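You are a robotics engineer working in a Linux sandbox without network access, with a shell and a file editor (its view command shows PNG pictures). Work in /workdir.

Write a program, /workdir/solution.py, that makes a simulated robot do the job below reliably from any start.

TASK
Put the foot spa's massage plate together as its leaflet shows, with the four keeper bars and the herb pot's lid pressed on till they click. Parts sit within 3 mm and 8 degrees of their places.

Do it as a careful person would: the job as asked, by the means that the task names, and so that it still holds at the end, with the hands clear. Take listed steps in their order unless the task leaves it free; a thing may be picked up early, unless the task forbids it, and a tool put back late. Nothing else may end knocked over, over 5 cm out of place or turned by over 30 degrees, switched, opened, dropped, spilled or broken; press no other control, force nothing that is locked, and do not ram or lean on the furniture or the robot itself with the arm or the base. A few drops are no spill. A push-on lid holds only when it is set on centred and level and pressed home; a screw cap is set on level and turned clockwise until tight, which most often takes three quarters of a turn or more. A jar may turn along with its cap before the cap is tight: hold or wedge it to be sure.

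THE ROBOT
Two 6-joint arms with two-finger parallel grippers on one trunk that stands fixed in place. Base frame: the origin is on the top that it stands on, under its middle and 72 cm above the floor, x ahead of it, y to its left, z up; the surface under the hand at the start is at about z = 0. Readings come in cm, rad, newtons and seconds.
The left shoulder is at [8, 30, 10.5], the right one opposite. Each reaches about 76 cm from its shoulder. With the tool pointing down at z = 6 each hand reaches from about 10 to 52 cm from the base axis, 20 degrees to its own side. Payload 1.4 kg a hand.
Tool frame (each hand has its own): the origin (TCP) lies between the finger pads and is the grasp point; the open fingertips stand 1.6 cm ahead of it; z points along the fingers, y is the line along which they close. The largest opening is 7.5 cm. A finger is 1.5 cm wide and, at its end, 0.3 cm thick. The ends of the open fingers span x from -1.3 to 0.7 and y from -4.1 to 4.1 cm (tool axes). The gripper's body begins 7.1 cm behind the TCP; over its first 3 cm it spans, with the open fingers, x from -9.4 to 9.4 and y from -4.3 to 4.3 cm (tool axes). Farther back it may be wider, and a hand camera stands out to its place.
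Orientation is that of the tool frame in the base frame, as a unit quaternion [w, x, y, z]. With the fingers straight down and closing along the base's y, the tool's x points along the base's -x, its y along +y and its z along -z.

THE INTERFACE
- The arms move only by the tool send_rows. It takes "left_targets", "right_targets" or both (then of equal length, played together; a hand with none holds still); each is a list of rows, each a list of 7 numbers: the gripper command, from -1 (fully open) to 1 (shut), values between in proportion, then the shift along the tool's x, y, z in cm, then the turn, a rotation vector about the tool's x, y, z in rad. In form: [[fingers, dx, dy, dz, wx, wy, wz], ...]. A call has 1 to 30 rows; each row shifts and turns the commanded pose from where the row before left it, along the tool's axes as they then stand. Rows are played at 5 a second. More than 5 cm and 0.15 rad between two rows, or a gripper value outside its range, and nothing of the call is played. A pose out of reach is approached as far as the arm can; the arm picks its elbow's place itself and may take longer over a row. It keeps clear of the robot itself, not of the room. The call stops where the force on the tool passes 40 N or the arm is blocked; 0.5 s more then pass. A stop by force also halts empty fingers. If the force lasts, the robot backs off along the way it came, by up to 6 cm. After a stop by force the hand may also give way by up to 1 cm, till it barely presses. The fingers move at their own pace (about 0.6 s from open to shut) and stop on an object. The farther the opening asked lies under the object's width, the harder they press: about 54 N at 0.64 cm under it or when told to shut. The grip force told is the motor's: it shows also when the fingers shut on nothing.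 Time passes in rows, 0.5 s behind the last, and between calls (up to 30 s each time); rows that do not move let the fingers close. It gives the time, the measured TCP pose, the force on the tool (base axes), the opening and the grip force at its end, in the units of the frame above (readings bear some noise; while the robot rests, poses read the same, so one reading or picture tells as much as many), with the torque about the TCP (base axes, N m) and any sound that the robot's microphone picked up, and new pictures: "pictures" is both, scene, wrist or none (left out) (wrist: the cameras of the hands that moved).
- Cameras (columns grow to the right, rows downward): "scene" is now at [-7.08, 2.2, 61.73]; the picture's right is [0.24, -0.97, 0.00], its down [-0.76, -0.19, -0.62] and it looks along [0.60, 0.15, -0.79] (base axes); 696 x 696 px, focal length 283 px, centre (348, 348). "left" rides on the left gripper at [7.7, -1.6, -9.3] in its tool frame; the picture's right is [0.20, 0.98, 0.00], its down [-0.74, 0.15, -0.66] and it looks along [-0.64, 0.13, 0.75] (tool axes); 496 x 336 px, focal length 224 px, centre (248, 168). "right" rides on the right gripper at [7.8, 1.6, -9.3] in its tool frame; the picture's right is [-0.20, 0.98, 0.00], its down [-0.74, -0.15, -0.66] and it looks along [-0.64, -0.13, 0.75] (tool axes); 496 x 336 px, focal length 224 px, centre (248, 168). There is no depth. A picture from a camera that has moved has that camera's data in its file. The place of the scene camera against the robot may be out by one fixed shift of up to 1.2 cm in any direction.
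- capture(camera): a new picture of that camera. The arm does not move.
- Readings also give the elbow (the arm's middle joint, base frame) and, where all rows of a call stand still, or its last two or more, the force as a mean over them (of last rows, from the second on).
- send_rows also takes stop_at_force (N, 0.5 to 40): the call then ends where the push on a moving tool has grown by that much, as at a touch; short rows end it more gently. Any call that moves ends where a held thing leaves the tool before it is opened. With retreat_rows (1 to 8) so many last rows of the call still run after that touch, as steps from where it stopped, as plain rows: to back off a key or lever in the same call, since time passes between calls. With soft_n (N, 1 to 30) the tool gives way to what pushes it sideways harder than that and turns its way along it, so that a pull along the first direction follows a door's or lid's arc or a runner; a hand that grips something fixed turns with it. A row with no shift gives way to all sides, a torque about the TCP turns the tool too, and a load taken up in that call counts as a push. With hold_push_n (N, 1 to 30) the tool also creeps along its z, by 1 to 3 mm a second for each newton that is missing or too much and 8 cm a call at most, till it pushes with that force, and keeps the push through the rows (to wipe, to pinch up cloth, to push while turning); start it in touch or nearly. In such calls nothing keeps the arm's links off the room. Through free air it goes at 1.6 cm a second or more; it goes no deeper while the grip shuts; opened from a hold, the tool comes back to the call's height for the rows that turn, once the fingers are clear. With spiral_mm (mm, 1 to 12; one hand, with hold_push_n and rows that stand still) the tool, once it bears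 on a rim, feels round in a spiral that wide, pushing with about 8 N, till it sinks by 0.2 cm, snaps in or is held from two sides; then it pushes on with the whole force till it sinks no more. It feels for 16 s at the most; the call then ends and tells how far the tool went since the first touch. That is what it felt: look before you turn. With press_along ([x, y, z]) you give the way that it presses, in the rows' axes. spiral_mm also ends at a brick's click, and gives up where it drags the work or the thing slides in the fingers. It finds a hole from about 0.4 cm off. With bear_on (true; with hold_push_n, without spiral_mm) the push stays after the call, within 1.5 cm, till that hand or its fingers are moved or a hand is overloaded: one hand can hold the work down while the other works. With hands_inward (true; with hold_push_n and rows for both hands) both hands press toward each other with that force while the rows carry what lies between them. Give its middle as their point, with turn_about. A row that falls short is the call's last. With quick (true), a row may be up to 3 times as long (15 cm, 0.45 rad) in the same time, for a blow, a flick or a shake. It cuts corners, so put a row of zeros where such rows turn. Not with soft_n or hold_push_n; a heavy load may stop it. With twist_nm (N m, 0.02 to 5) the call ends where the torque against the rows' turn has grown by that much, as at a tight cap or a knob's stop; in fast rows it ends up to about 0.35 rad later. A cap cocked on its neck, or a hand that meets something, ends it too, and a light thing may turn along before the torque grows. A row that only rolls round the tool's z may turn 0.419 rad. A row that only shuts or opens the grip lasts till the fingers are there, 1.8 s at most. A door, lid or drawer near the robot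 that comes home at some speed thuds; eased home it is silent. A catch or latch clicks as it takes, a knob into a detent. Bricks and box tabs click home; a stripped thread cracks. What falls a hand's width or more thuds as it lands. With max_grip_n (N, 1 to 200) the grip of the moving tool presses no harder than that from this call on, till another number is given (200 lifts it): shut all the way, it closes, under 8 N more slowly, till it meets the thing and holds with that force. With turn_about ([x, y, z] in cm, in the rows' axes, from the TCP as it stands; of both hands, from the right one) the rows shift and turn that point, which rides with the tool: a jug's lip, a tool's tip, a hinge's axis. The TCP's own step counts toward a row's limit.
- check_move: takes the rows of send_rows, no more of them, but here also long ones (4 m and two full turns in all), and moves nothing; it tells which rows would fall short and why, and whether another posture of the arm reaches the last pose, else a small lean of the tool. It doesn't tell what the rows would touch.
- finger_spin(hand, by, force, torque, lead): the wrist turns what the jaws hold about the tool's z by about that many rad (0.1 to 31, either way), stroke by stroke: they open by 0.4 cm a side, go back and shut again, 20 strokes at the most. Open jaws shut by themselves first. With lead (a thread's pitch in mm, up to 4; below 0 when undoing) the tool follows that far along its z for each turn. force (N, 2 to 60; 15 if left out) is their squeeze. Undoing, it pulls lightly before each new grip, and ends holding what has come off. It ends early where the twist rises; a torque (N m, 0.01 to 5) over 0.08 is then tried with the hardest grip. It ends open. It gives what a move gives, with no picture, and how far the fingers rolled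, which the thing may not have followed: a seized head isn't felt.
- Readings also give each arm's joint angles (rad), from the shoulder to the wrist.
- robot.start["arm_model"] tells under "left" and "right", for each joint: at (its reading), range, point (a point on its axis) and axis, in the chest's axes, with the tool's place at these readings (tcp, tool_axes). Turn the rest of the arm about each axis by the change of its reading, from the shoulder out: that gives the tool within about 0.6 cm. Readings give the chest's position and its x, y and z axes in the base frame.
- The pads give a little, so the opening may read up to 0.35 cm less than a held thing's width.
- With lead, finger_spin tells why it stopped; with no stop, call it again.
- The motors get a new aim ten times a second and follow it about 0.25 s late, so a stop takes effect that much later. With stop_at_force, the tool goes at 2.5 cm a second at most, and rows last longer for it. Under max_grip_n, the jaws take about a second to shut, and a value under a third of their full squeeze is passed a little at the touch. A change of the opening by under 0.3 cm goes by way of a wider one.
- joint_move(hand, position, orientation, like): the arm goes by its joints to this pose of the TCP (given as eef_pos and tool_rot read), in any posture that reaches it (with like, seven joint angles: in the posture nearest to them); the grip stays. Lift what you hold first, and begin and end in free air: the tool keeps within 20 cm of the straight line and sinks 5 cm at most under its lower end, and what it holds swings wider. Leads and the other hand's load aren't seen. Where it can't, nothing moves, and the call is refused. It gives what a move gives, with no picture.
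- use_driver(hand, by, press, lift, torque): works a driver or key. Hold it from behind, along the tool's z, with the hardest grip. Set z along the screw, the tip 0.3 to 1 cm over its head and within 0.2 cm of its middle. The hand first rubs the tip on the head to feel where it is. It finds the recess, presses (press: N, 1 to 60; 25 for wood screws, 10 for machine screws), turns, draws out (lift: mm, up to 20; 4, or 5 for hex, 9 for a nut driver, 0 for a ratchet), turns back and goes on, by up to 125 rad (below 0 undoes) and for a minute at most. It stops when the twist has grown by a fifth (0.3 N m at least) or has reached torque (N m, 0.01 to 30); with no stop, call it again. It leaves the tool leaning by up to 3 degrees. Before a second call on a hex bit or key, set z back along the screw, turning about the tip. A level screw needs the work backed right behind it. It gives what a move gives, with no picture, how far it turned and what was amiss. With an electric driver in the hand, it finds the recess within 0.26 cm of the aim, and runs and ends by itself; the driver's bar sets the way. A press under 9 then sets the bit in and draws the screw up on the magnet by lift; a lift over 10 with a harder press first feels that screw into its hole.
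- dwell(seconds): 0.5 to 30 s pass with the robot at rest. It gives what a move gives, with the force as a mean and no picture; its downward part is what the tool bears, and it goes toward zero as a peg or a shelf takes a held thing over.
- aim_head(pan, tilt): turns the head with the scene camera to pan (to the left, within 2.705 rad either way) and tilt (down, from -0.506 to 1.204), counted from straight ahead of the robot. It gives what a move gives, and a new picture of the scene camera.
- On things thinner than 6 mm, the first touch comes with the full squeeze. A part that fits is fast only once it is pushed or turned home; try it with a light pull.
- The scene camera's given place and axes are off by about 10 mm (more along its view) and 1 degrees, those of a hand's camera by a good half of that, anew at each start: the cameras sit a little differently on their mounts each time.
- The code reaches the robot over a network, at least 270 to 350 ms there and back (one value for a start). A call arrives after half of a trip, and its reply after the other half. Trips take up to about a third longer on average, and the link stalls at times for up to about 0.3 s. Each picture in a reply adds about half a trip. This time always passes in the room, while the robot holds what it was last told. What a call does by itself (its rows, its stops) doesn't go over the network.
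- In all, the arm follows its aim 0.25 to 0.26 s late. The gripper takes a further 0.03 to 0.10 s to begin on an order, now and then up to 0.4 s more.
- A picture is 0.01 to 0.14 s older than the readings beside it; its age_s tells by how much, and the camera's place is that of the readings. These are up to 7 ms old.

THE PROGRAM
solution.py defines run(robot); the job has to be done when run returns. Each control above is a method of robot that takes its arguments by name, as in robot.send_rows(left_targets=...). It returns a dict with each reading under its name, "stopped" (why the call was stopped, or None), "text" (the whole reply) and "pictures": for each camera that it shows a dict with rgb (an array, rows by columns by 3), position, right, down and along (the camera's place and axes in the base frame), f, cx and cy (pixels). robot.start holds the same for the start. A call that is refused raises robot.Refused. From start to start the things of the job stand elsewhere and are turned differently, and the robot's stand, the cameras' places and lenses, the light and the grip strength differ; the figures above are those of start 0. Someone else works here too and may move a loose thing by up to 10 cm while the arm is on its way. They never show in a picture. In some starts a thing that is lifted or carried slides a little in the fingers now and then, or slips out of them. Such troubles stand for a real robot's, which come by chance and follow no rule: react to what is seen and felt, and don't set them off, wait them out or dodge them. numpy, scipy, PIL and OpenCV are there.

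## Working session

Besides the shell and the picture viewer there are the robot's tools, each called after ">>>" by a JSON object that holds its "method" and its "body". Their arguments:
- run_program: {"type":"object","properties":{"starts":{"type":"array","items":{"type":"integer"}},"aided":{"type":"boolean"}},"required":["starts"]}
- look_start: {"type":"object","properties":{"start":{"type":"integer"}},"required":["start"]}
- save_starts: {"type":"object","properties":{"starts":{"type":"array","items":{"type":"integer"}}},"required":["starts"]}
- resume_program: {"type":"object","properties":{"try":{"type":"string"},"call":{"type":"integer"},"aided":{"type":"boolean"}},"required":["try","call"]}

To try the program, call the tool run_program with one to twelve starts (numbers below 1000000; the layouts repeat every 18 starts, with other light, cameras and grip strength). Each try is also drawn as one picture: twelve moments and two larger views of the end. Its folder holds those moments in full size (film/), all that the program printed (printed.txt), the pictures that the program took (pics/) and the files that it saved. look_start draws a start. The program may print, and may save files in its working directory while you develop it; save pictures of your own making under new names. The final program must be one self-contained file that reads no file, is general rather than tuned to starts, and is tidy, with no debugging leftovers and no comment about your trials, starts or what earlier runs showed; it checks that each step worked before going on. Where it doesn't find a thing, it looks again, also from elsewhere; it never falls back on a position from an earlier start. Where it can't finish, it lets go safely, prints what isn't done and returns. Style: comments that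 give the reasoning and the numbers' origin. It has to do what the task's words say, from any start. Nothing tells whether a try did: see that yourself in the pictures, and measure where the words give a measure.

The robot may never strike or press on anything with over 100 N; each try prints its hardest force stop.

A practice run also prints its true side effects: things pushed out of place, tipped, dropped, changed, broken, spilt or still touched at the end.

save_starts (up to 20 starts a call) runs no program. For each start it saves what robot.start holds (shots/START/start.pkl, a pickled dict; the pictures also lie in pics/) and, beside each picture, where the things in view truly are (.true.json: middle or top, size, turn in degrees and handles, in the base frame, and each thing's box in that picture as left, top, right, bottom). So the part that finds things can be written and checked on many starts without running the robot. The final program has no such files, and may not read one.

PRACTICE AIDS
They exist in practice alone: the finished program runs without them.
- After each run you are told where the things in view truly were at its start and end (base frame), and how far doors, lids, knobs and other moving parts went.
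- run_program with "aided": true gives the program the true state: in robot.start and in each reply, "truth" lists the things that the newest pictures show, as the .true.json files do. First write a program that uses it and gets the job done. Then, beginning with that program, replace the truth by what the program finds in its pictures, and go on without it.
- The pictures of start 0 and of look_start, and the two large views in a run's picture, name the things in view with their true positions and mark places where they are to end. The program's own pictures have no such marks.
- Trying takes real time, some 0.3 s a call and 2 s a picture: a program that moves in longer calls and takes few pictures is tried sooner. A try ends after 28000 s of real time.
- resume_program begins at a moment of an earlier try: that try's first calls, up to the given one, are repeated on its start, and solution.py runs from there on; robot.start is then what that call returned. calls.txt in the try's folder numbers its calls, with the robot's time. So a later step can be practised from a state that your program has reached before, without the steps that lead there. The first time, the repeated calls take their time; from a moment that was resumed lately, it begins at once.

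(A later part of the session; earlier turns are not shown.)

View /workdir/v/b.png

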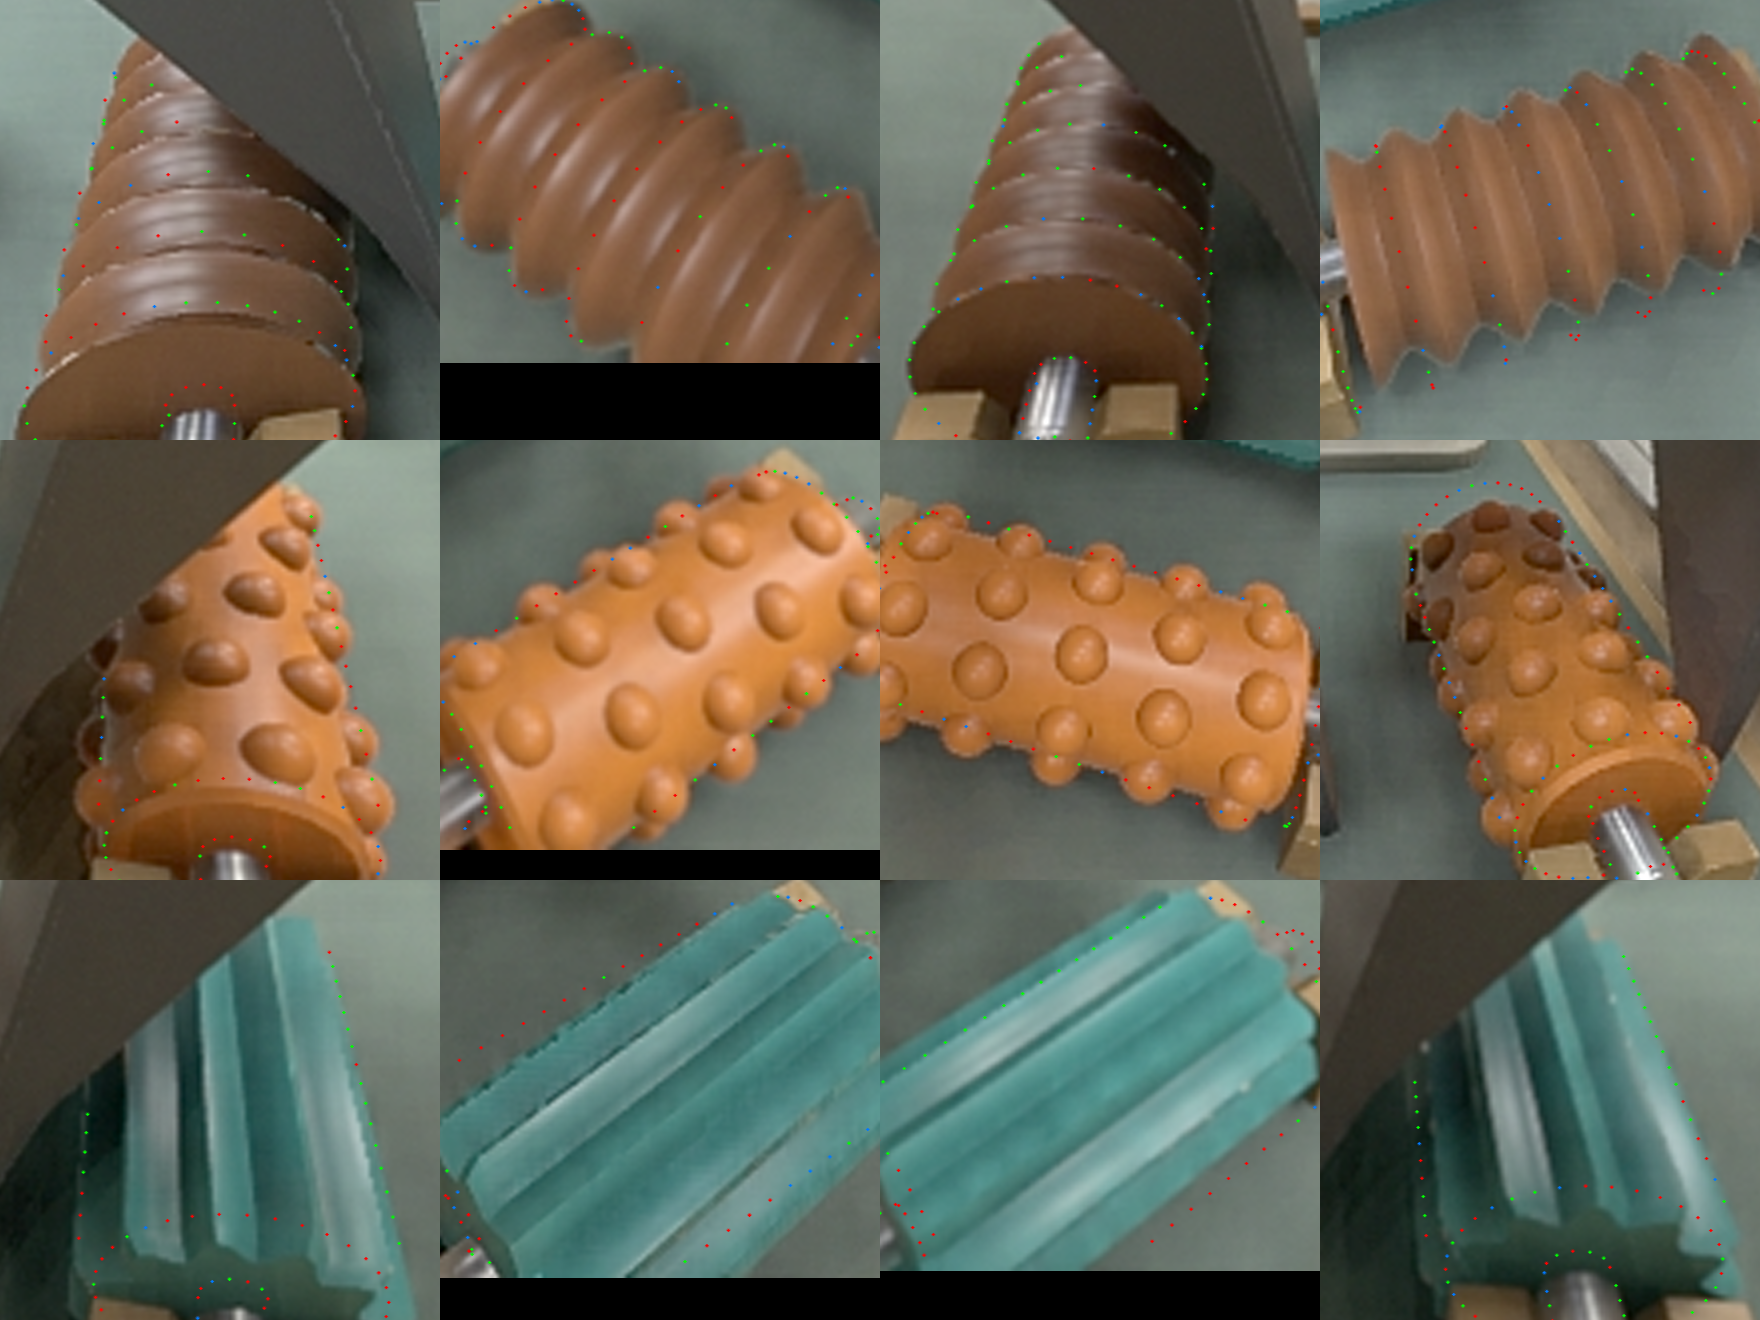

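```bash
cd /workdir; ls; wc -l src/*; cat src/a_geo.py src/b_fit.py
```

```text
__pycache__
ba.py
cal0.pkl
cal_finger.py
cal_parts.py
cal_plate.py
cal_run.py
dv.py
em0.py
em1.py
em2.py
em3.py
ex.py
fing.pkl
kin.py
pics
runs
shots
solution.py
src
start0
v
views.pkl
views.py
vw.py
      0 src/__pycache__
     66 src/a_geo.py
    278 src/b_fit.py
     83 src/c_shapes.py
     76 src/d_chain.py
     46 src/e_body.py
    549 total
import functools
import itertools

import cv2
import numpy as np
from scipy.spatial import ConvexHull
from scipy.spatial.transform import Rotation

# --------------------------------------------------------------------------------------
# Poses: 4 x 4 matrices, lengths in cm.
# --------------------------------------------------------------------------------------

EX, EY, EZ = np.eye(3)
DEG = np.pi / 180
inv = np.linalg.inv
norm = np.linalg.norm


def unit(v):
    return v / (norm(v, axis=-1, keepdims=True) + 1e-12)


def rot(vector):
    return cv2.Rodrigues(np.asarray(vector, float))[0]


def rotvec(R):
    return Rotation.from_matrix(R).as_rotvec()


def pose(p=(0, 0, 0), R=np.eye(3)):
    T = np.eye(4)
    T[:3, :3], T[:3, 3] = R, p
    return T


def apply(T, points):
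    return np.asarray(points, float) @ T[:3, :3].T + T[:3, 3]


def shifted(T, shift):
    return pose(T[:3, 3] + shift, T[:3, :3])


def nudged(T, twist):
    """T shifted by twist[:3] and turned about its own origin by twist[3:] (outer axes)."""
    return pose(T[:3, 3] + twist[:3], rot(twist[3:]) @ T[:3, :3])


def twist_between(A, B):
    """The twist that nudges A to B."""
    return np.r_[B[:3, 3] - A[:3, 3], rotvec(B[:3, :3] @ A[:3, :3].T)]


def turn_between(a, b):
    """The least turn that takes direction a to direction b."""
    axis = np.cross(a, b)
    return rot(unit(axis) * np.arctan2(norm(axis), a @ b))


def yawed(p, yaw):
    return pose(p, rot(EZ * yaw))


def yaw_of(T):
    return np.arctan2(T[1, 0], T[0, 0])
from a_geo import *
# --------------------------------------------------------------------------------------
# Model fitting: a thing's pose from the edges and dark spots that it shows in a picture.
# --------------------------------------------------------------------------------------


class Shape:
    """What a thing shows (edges, outlines of round parts, dark spots) and what it hides."""

    def __init__(self):
        self.edges = np.zeros((0, 10))   # point, direction, way to the brighter side, curve number
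        self.spots = np.zeros((0, 4))    # middle, radius
        self.cones = []
        self.solids = []
        self.curves = 0

    def add_curve(self, points, along, bright):
        rows = np.zeros((len(points), 10))
        rows[:, :3], rows[:, 3:6], rows[:, 6:9], rows[:, 9] = points, along, bright, self.curves
        self.edges = np.vstack([self.edges, rows])
        self.curves += 1

    def line(self, a, b, bright=(0, 0, 0), count=None):
        a, b = np.array(a, float), np.array(b, float)
        count = count or max(2, round(norm(b - a) / 0.35))
        self.add_curve(a + np.outer((np.arange(count) + 0.5) / count, b - a), unit(b - a), bright)

    def circle(self, middle, radius, bright=0, count=40, arc=(0, 2 * np.pi)):
        """A level circle; bright is 1 where its inside is the brighter side, -1 for its outside."""
        a = arc[0] + (np.arange(count) + 0.5) / count * (arc[1] - arc[0])
        out = np.c_[np.cos(a), np.sin(a), 0 * a]
        self.add_curve(middle + radius * out, np.cross(EZ, out), -bright * out)

    def cone(self, middle, low, high, bright=0, count=4):
        """The two outlines of an upright cone's side, between two (height, radius) pairs."""
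        self.cones.append((np.array(middle, float), low, high, bright, count, self.curves))
        self.curves += 1

    def solid(self, corners):
        self.solids.append(np.unique(ConvexHull(corners).equations.round(5), axis=0))

    def box(self, xs, ys, zs):
        self.solid(list(itertools.product(xs, ys, zs)))

    def drum(self, middle, *levels):
        """An upright round solid through (height, radius) pairs."""
        a = np.arange(20) * np.pi / 10
        self.solid([(middle[0] + r * np.cos(t), middle[1] + r * np.sin(t), z)
                    for z, r in levels for t in a])

    def edges_from(self, eye):
        """All edge samples, with the cones' outlines as they are seen from that point."""
        parts = [self.edges]
        for middle, (z0, r0), (z1, r1), bright, count, curve in self.cones:
            e, slope = eye - np.r_[middle, z0], (r1 - r0) / (z1 - z0)
            cosine = (r0 + slope * e[2]) / (norm(e[:2]) + 1e-9)
            t = (np.arange(count) + 0.5) / count
            for side in (-1, 1):
                a = np.arctan2(e[1], e[0]) + side * np.arccos(np.clip(cosine, -1, 1))
                out = np.array([np.cos(a), np.sin(a), 0])
                rows = np.zeros((count, 10))
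                rows[:, :3] = np.r_[middle, 0] + np.outer(r0 + t * (r1 - r0), out) + np.outer(z0 + t * (z1 - z0), EZ)
                rows[:, 3:6], rows[:, 6:9], rows[:, 9] = unit(EZ + slope * out), -bright * out, curve
                parts.append(rows)
        return np.vstack(parts)

    def hides(self, eye, points, grow):
        """Which points lie behind the solids, grown by that much (all in the shape's frame)."""
        if not self.solids or not len(points):
            return np.zeros(len(points), bool)
        planes = np.vstack(self.solids)
        first = np.cumsum([0] + [len(s) for s in self.solids[:-1]])
        rate = (points - eye) @ planes[:, :3].T
        rate[np.abs(rate) < 1e-9] = 1e-9
        t = (grow - planes[:, 3] - planes[:, :3] @ eye) / rate
        enter = np.maximum.reduceat(np.where(rate < 0, t, 0), first, axis=1)
        leave = np.minimum.reduceat(np.where(rate > 0, t, 1), first, axis=1)
        return (enter < leave).any(axis=1)


class View:
    """One picture, the camera's pose, and the things that may stand in front of others."""

    def __init__(self, picture, T=None, screens=()):
        self.rgb = picture["rgb"].astype(np.float32)
        self.smooth = cv2.GaussianBlur(self.rgb, (0, 0), 0.6)
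        self.grey = self.smooth.mean(axis=2)
        self.f = picture["f"]
        self.centre = np.array([picture["cx"], picture["cy"]]) - 0.5
        axes = np.array([picture["right"], picture["down"], picture["along"]]).T
        self.told = pose(picture["position"], Rotation.from_matrix(axes).as_matrix())
        self.T = self.told if T is None else T
        self.screens = list(screens)     # (shape, pose in the camera's frame, margin)

    def pixels(self, points):
        """Pixels of points given in the camera's frame."""
        return self.f * points[..., :2] / np.maximum(points[..., 2:], 0.1) + self.centre

    def inside(self, points, border=3):
        uv = self.pixels(points)
        size = np.array(self.rgb.shape[1::-1]) - 1
        return (points[:, 2] > 2) & (uv > border).all(axis=1) & (uv < size - border).all(axis=1)

    def shows(self, shape, M, points):
        """Which of a shape's points can be seen; M is its pose in the camera's frame."""
        seen = self.inside(apply(M, points))
        for other, N, grow in [(shape, M, -0.03)] + self.screens:
            to_other = inv(N)
            seen[seen] = ~other.hides(to_other[:3, 3], apply(to_other @ M, points[seen]), grow)
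        return seen

    def outline(self, shape, M):
        """The visible edge samples: rows, pixels, normals in the picture and whether those
        point to the brighter side (1) or that isn't known (0)."""
        rows = shape.edges_from(inv(M)[:3, 3])
        rows = rows[self.shows(shape, M, rows[:, :3])]
        uv = self.pixels(apply(M, rows[:, :3]))
        along = self.pixels(apply(M, rows[:, :3] + 0.01 * rows[:, 3:6])) - uv
        normal = unit(along)[:, ::-1] * [1, -1]
        across = self.pixels(apply(M, rows[:, :3] + 0.01 * rows[:, 6:9])) - uv
        side = np.sign((across * normal).sum(axis=1))
        normal[side < 0] *= -1
        return rows, uv, normal, np.abs(side)


def sample(image, uv):
    """The picture's values between its pixels."""
    flat = uv.reshape(len(uv), -1, 2).astype(np.float32)
    values = cv2.remap(image, flat, None, cv2.INTER_CUBIC, borderMode=cv2.BORDER_REPLICATE)
    return values.reshape(uv.shape[:-1] + image.shape[2:])


def find_edges(view, uv, normal, signed, reach):
    """Across each sample, the offset in pixels of the likeliest colour step, and its strength."""
    steps = np.arange(-reach - 1, reach + 1.01, 0.5)
    along = normal[:, ::-1] * [1, -1]
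    grid = (uv[:, None, None] + steps[None, :, None, None] * normal[:, None, None]
            + np.array([-1, 0, 1])[None, None, :, None] * along[:, None, None])
    profile = sample(view.smooth, grid).mean(axis=2)
    slope = profile[:, 2:] - profile[:, :-2]
    size = norm(slope, axis=2) / np.sqrt(3)
    size[(signed[:, None] > 0) & (slope.sum(axis=2) < 0)] = 0
    left, mid, right = size[:, :-2], size[:, 1:-1], size[:, 2:]
    where = steps[2:-2] + 0.25 * (left - right) / np.minimum(left - 2 * mid + right, -1e-6)
    # Contrast counts relative to the brightness, so that edges in shadow weigh as much.
    strength = mid / (20 + profile.mean(axis=2)[:, 2:-2])
    liking = np.where((mid >= left) & (mid > right), np.sqrt(strength), 0)
    best = (liking * np.exp(-0.5 * (np.clip(where, -99, 99) / (0.6 * reach)) ** 2)).argmax(axis=1)
    each = np.arange(len(uv))
    return where[each, best], liking[each, best] ** 2


def find_spots(view, uv, radius, reach):
    """The middle of the dark spot nearest to each pixel, and how much darker than its rim it is."""
    found, depth = uv.copy(), np.zeros(len(uv))
    for i, (at, r) in enumerate(zip(uv, radius)):
        half = int(reach + 2 * r + 4)
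        patch = cv2.getRectSubPix(view.grey, (2 * half + 1, 2 * half + 1), tuple(at.round()))
        log = np.log(patch + 10)
        dark = cv2.GaussianBlur(log, (0, 0), 1.1 * r + 0.6) - cv2.GaussianBlur(log, (0, 0), 0.55 * r + 0.2)
        y, x = np.mgrid[-half:half + 1, -half:half + 1]
        peaks = (dark == cv2.dilate(dark, np.ones((3, 3)))) & (np.hypot(x, y) <= reach + 0.8)
        liking = np.where(peaks, dark * np.exp(-0.5 * (x * x + y * y) / (reach + 1) ** 2), 0)
        v, u = np.unravel_index(liking.argmax(), liking.shape)
        if liking[v, u] > 0:
            near = np.hypot(x - x[v, u], y - y[v, u]) <= 1.2 * r + 1
            mass = np.maximum(dark - 0.4 * dark[v, u], 0) * near
            found[i] = at.round() + [(mass * x).sum() / mass.sum(), (mass * y).sum() / mass.sum()]
            depth[i] = dark[v, u]
    return found, depth


def matches(view, shape, M, reach):
    """Pairs of model and picture: (model points, pixels, normals, weights, curve numbers)."""
    rows, uv, normal, signed = view.outline(shape, M)
    out = [(np.zeros((0, 3)), np.zeros((0, 2)), np.zeros((0, 2)), np.zeros(0), np.zeros(0))]
    if len(rows):
        offset, strength = find_edges(view, uv, normal, signed, reach)
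        # Below 1 % of contrast a step is grain; from 5 % on it is a sure edge.
        weight = np.clip((strength - 0.01) / 0.04, 0, 1)
        out.append((rows[:, :3], uv + np.where(weight > 0, offset, 0)[:, None] * normal, normal, weight, rows[:, 9]))
    spots = shape.spots
    if len(spots):
        rim = spots[:, None, :3] + spots[:, None, 3:] * np.array([EX, -EX, EY, -EY])
        spots = spots[view.shows(shape, M, rim.reshape(-1, 3)).reshape(-1, 4).all(axis=1)]
    if len(spots):
        points = apply(M, spots[:, :3])
        found, depth = find_spots(view, view.pixels(points), 0.85 * view.f * spots[:, 3] / points[:, 2], reach)
        # A spot's middle averages over its whole rim: it is worth about four edge samples.
        weight = 4 * np.clip((depth - 0.03) / 0.05, 0, 1)
        for normal in np.eye(2):
            out.append((spots[:, :3], found, np.tile(normal, (len(spots), 1)), weight, -np.ones(len(spots))))
    return [np.concatenate(column) for column in zip(*out)]


def misfit(view, M, points, found, normal):
    """Distances in pixels, and their rates for a twist of M in the camera's axes."""
    X = apply(M, points)
    error = ((view.pixels(X) - found) * normal).sum(axis=1)
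    rate = np.c_[normal, -(normal * X[:, :2]).sum(axis=1) / X[:, 2]] * (view.f / X[:, 2:])
    return error, np.c_[rate, np.cross(X - M[:3, 3], rate)]


def spread(shift, turn, axes=np.eye(3)):
    """The information matrix of a pose that is known to so many cm and degrees along these axes."""
    sigma = np.r_[np.ones(3) * shift, np.ones(3) * turn * DEG]
    B = np.kron(np.eye(2), axes)
    return B @ np.diag(sigma ** -2.0) @ B.T


class Fit:
    """A fitted pose T, the share of its visible samples that the picture bears out, and their number."""

    def __init__(self, T, share, count, information):
        self.T, self.share, self.count, self.information = T, share, count, information


def refine(view, shape, T, expected, information, reaches=(6, 4, 3, 2, 2)):
    """Moves the pose T till the shape lies on the picture's edges, held by what is expected."""
    to_camera = inv(view.T)
    B = np.kron(np.eye(2), to_camera[:3, :3])
    share, count, H = 0, 0, information
    for reach in reaches:
        points, found, normal, weight, _ = matches(view, shape, to_camera @ T, reach)
        if len(points) < 8:
            return Fit(T, 0, 0, information)
        for _ in range(3):
            error, rate = misfit(view, to_camera @ T, points, found, normal)
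            rate = rate @ B
            w = weight / (1 + (error / (0.3 * reach)) ** 2) ** 2
            H = rate.T @ (w[:, None] * rate) + information
            pull = information @ twist_between(T, expected) - rate.T @ (w * error)
            T = nudged(T, np.linalg.solve(H, pull))
        count = len(points)
        share = np.mean(np.minimum(weight, 1) * (np.abs(error) < 1))
    return Fit(T, share, count, H)


def edge_maps(view):
    """Edge strength for eight directions, softened so that a near miss still scores."""
    if not hasattr(view, "maps"):
        log = np.log(view.smooth + 20)
        gx, gy = (cv2.Sobel(log, cv2.CV_32F, *d) / 8 for d in ((1, 0), (0, 1)))
        view.maps = []
        for a in np.arange(8) * np.pi / 8:
            across = norm(gx * np.cos(a) + gy * np.sin(a), axis=2)
            along = norm(gy * np.cos(a) - gx * np.sin(a), axis=2)
            clean = np.minimum(np.maximum(across - 1.5 * along, 0), 0.08).astype(np.float32)
            view.maps.append(cv2.GaussianBlur(cv2.dilate(clean, np.ones((2, 2))), (0, 0), 1.2))
        view.maps = np.array(view.maps)
    return view.maps


def slide(view, shape, T, radius, keep=2):
    """The best (score, pose) pairs for the shape when it is slid across the picture."""
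    M = inv(view.T) @ T
    rows, uv, normal, _ = view.outline(shape, M)
    if len(rows) < 8:
        return []
    maps = np.pad(edge_maps(view), ((0, 0), (radius, radius), (radius, radius)), constant_values=0.01)
    bins = np.round(np.arctan2(normal[:, 1], normal[:, 0]) * 8 / np.pi).astype(int) % 8
    score = np.zeros((2 * radius + 1,) * 2, np.float32)
    for b, (u, v) in zip(bins, uv.round().astype(int)):
        score += maps[b, v:v + 2 * radius + 1, u:u + 2 * radius + 1]
    peaks = np.argwhere(score == cv2.dilate(score, np.ones((7, 7))))
    middle = uv.mean(axis=0) - view.centre
    out = []
    for v, u in sorted(peaks, key=lambda p: -score[tuple(p)])[:keep]:
        turn = turn_between(np.r_[middle, view.f], np.r_[middle + [u - radius, v - radius], view.f])
        out.append((score[v, u] / len(rows), view.T @ pose(R=turn) @ M))
    return out


def locate(view, shape, expected, information, guesses, radius, tries=5):
    """Slides each guess over the picture, refines the most promising ones and gives the best fit."""
    starts = sorted((s for T in guesses for s in slide(view, shape, T, radius)), key=lambda s: -s[0])
    fits = [refine(view, shape, T, expected, information) for _, T in starts[:tries]]
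    return max(fits, key=lambda fit: fit.share * fit.count ** 0.25, default=Fit(expected, 0, 0, information))wc: src/__pycache__: Is a directory
```

```bash
cd /workdir; cat src/c_shapes.py src/d_chain.py src/e_body.py
```

```text
from b_fit import *
# --------------------------------------------------------------------------------------
# The things' shapes, measured in close-up pictures.  The plate's frame has its origin in the
# middle of its underside, x toward its far edge and z up.
# --------------------------------------------------------------------------------------

MAT = 0.9                            # the work board's thickness
SLAB, WALL, SLOT, PEG = 0.5, 2.9, 1.92, 3.7   # heights of floor, walls, slot floors and peg tips
WALLS, LANES, SLOTS, PEGS = (-11.5, -4.5, 4.5, 11.5), (-8, 8), (-5, 0, 5), (-2.5, 2.5)
POST, RING = (-4, 0), (4, 0)


def plate_shape():
    s = Shape()
    for y in WALLS:
        s.box((-7.5, 7.5), (y - 0.5, y + 0.5), (0, SLOT))
        for a, b in ((-7.5, -5.62), (-4.38, -0.62), (0.62, 4.38), (5.62, 7.5)):
            # The slots are 0.84 wide and open out by 0.2 a side at the top.
            s.solid([(x, y + side, z) for side in (-0.5, 0.5) for z, more in ((WALL, 0), (WALL - 0.2, 0.2), (SLAB, 0.2))
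                     for x in (max(a - more, -7.5), min(b + more, 7.5))])
            for k in (-1, 1):
                s.line((a, y + k / 2, WALL), (b, y + k / 2, WALL), -k * EY)
        for k in (-1, 1):
            s.line((-7.5, y + k / 2, SLAB), (7.5, y + k / 2, SLAB), k * EY, 30)
            s.line((7.5 * k, y - 0.5, WALL), (7.5 * k, y + 0.5, WALL), -k * EX)
            s.line((7.5 * k, y - 0.5, SLAB), (7.5 * k, y + 0.5, SLAB), k * EX)
            for x in (-7.5, 7.5):
                s.line((x, y + k / 2, SLAB + 0.1), (x, y + k / 2, WALL - 0.1), count=5)
            for x in SLOTS:
                s.line((x - 0.32, y + k / 2, SLOT), (x + 0.32, y + k / 2, SLOT))
                for side in (-0.42, 0.42):
                    s.line((x + side, y + k / 2, SLOT + 0.1), (x + side, y + k / 2, WALL - 0.3))
        for x in PEGS:
            s.cone((x, y), (WALL + 0.1, 0.25), (WALL + 0.45, 0.25), count=2)
    for k in (-1, 1):
        s.line((8.5 * k, -11.5, SLAB), (8.5 * k, 11.5, SLAB), -k * EX, 50)
        s.line((-7, 13 * k, SLAB), (7, 13 * k, SLAB), -k * EY, 30)
        for j in (-1, 1):            # cleats hide the middle of the lower rim
            s.line((8.5 * k, 6.5 * j, 0.05), (8.5 * k, 11.5 * j, 0.05), -k * EX)
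            s.line((3.5 * j, 13 * k, 0.05), (7 * j, 13 * k, 0.05), -k * EY)
    corners = [(7, 11.5), (-7, 11.5), (-7, -11.5), (7, -11.5)]
    for i, corner in enumerate(corners):
        for z in (0.05, SLAB):
            s.circle((*corner, z), 1.5, 1, 6, (i * np.pi / 2, (i + 1) * np.pi / 2))
    s.solid([(x + 1.5 * np.cos(a), y + 1.5 * np.sin(a), z) for x, y in corners
             for a in np.arange(12) * np.pi / 6 for z in (-0.1, SLAB)])
    for radius, side in ((2.3, 1), (1.945, -1)):
        s.circle((*RING, 1.18), radius, side, 32)
        s.circle((*RING, SLAB), radius, -side, 32)
    for a in np.arange(8) * np.pi / 4:
        s.solid([(RING[0] + r * np.cos(a + b), r * np.sin(a + b), z)
                 for r in (2.1, 2.3) for b in (0, np.pi / 4) for z in (0, 1.18)])
    s.cone(POST, (SLAB + 0.1, 0.585), (1.42, 0.585), count=3)
    s.circle((*POST, SLAB), 0.585, -1, 12)
    s.circle((*POST, 1.67), 0.485, 1, 12)
    s.drum(POST, (0, 0.585), (1.47, 0.585), (1.67, 0.485))
    s.spots = np.array([(x, y + d, SLAB, 0.25) for x in PEGS for y in LANES for d in (-1.8, 0, 1.8)])
    return s


# A finger's outline in the tool's frame as (x, distance from its gripping face, z).
FINGER_BACK = [(0.47, 0.32, 1.64), (0.49, 0.8, -1.11), (0.47, 2.39, -4.84)]
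FINGER_FLARE = [(0.48, -0.02, 1.46), (-0.64, 0.05, 1.64), (-1.93, 0.06, 0.24), (-5.41, 0.31, -3.57)]


@functools.lru_cache(maxsize=8)
def hand_shape(opening):
    s = Shape()
    for side in (-1, 1):
        def placed(points):
            return (np.array(points, float) + EY * opening / 2) * [1, side, 1]
        for chain in (placed(FINGER_BACK), placed(FINGER_FLARE)):
            for a, b in zip(chain, chain[1:]):
                s.line(a, b)
        waist = [(0.49, 0, -1.11), FINGER_BACK[1], (-3.2, 0.1, -1.11), (-3.2, 0.4, -1.11)]
        s.solid(placed(waist + FINGER_FLARE[:3] + [FINGER_BACK[0], (-0.64, 0.3, 1.64), (0.48, 0, 1.64)]))
        s.solid(placed(waist + [FINGER_BACK[2], FINGER_FLARE[3]]
                       + [(x, y, -7) for x in (0.5, -8) for y in (0.3, 2.45)]))
    s.box((-9, 0.5), (-4.5, 4.5), (-14, -5.9))
    return s


PLATE = plate_shape()
from a_geo import *
# --------------------------------------------------------------------------------------
# Kinematics.  An arm is a turret, three parallel pitch joints and a two-joint wrist whose
# axes meet, so both directions have a closed form.  Everything here takes whole arrays.
# --------------------------------------------------------------------------------------

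JOINTS = [0, 1, 3, 4, 5, 6]          # the third of the seven readings is no joint on these arms
DOWN = np.diag([-1.0, 1.0, -1.0])    # the tool's axes with the fingers straight down


def turns(axis, angles):
    """Poses that turn about axis 0, 1 or 2 by these angles."""
    T = np.zeros(np.shape(angles) + (4, 4)) + np.eye(4)
    i, j = (axis + 1) % 3, (axis + 2) % 3
    T[..., i, i] = T[..., j, j] = np.cos(angles)
    T[..., j, i], T[..., i, j] = np.sin(angles), -np.sin(angles)
    return T


def wrapped(angle):
    return (angle + np.pi) % (2 * np.pi) - np.pi


class Chain:
    """The arm as its motors read it, measured from the model in the first reply."""

    def __init__(self, start, side):
        model = start["arm_model"][side]
        chest = pose(start["chest position"], Rotation.from_matrix(np.array(start["chest axes"]).T).as_matrix())
        at, self.limits = np.array(model["at"])[JOINTS], np.array(model["range"])[JOINTS]
        points, axes = np.array(model["point"])[JOINTS], unit(np.array(model["axis"])[JOINTS])
        if axes[0, 2] < 0:               # a mirrored arm counts its turret and its wrist the other way
            at[0] *= -1
            self.limits[0] = -self.limits[0, ::-1]
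        self.base = chest @ pose(points[0])
        tool = pose(model["tcp"], Rotation.from_matrix(np.array(model["tool_axes"]).T).as_matrix())
        wrist = points[5] + axes[5] * ((points[4] - points[5]) @ axes[5])
        self.to_tool = pose(-apply(inv(tool), wrist) * [1, 0, 1])
        # In the arm's own plane a point is the complex number height + i * reach.
        flat = (np.vstack([points[1:4], wrist]) - points[0]) @ rot(EZ * at[0])
        flat = flat[:, 2] + 1j * flat[:, 0]
        self.shoulder = flat[0]
        self.links = np.diff(flat) * np.exp(-1j * np.cumsum(at[1:4]))

    def joints(self, q):
        """The places of shoulder, elbow, forearm's end and wrist."""
        links = self.links * np.exp(1j * np.cumsum(q[..., 1:4], axis=-1))
        flat = self.shoulder + np.cumsum(np.concatenate([0 * links[..., :1], links], axis=-1), axis=-1)
        return apply(self.base, np.stack([flat.imag * np.cos(q[..., :1]), flat.imag * np.sin(q[..., :1]), flat.real], -1))

    def forward(self, q):
        T = (self.base @ turns(2, q[..., 0]) @ turns(1, q[..., 1:4].sum(axis=-1))
             @ turns(0, q[..., 4] - np.pi / 2) @ turns(2, q[..., 5]))
        T[..., :3, 3] = self.joints(q)[..., 3, :]
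        return T @ self.to_tool

    def inverse(self, T):
        """Joint angles, elbow up; they are nan where the arm is too short."""
        W = inv(self.base) @ T @ inv(self.to_tool)
        turret = np.arctan2(W[..., 1, 3], W[..., 0, 3])
        W = turns(2, -turret) @ W
        pitch = np.arctan2(W[..., 0, 2], W[..., 2, 2]) % (2 * np.pi)
        target = W[..., 2, 3] + 1j * W[..., 0, 3] - self.shoulder - self.links[2] * np.exp(1j * pitch)
        a, b = np.abs(self.links[:2])
        cosine = (np.abs(target) ** 2 - a * a - b * b) / (2 * a * b)
        bend = np.arccos(np.where(np.abs(cosine) < 1, cosine, np.nan))
        upper = np.angle(target) - np.arctan2(b * np.sin(bend), a + b * np.cos(bend))
        shoulder = wrapped(upper - np.angle(self.links[0]))
        elbow = upper + bend - np.angle(self.links[1]) - shoulder
        return np.stack([turret, shoulder, elbow, pitch - shoulder - elbow,
                         np.pi / 2 - np.arcsin(np.clip(W[..., 1, 2], -1, 1)),
                         np.arctan2(W[..., 1, 0], W[..., 1, 1])], axis=-1)

    def slack(self, q):
        """How far, in rad, the nearest joint is from its stop; below 0 the pose is out of reach."""
        return np.nan_to_num(np.minimum(q - self.limits[:, 0], self.limits[:, 1] - q).min(axis=-1), nan=-1)
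from c_shapes import *
from d_chain import *


class Body(Chain):
    """The arm as it truly stands: the chain with its errors, learnt from sightings of the plate."""

    # Spreads of: the base's pose, the joints' zeros, their give per rad, and the tool's pose.
    # Together they make up the centimetre and the 2 to 6 degrees by which the readings are off.
    SPREAD = np.r_[1.5, 1.5, 0.7, DEG * np.r_[0.7, 0.7, 1, 0.8, 0.7, 0.7, 2.5, 1.5, 3], [0.6 * DEG] * 6,
                   [0.25] * 3, [0.3 * DEG] * 3]
    MIDDLE = np.array([0, 0.5, 1.4, 1.1, np.pi / 2, 0])     # a usual working posture
    SCATTER = np.r_[[0.08] * 3, [0.2 * DEG] * 3]            # what the model leaves unexplained

    def __init__(self, start, side):
        super().__init__(start, side)
        self.errors = np.zeros(len(self.SPREAD))
        self.sightings = []              # (joint angles, the tool's true pose, how far to trust it)

    def true_pose(self, q, errors=None):
        e = self.errors if errors is None else errors
        T = self.forward(q + e[6:12] + e[12:18] * (q - self.MIDDLE))
        return nudged(self.base, e[:6]) @ inv(self.base) @ T @ nudged(np.eye(4), e[18:])

    def angles_for(self, T):
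        """The readings at which the tool truly has the pose T."""
        e = self.errors
        q = self.inverse(self.base @ inv(nudged(self.base, e[:6])) @ T @ inv(nudged(np.eye(4), e[18:])))
        return (q - e[6:12] + e[12:18] * self.MIDDLE) / (1 + e[12:18])

    def learn(self, q, T, trust):
        self.sightings = self.sightings[-60:] + [(q, T, trust)]
        angles, poses, trusts = map(np.array, zip(*self.sightings))

        def misses(errors):
            found = self.true_pose(angles, errors)
            turn = rotvec(poses[:, :3, :3] @ found[:, :3, :3].transpose(0, 2, 1))
            return np.c_[poses[:, :3, 3] - found[:, :3, 3], turn] / self.SCATTER

        for _ in range(2):
            miss = misses(self.errors)
            weight = np.sqrt(trusts / (1 + (miss ** 2).mean(axis=1) / 9))[:, None]
            rate = np.stack([((misses(self.errors + 1e-4 * step) - miss) * weight).ravel() / 1e-4
                             for step in np.diag(self.SPREAD)], axis=1)
            self.errors -= self.SPREAD * np.linalg.solve(rate.T @ rate + np.eye(len(self.SPREAD)),
                                                         rate.T @ (miss * weight).ravel() + self.errors / self.SPREAD)
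```

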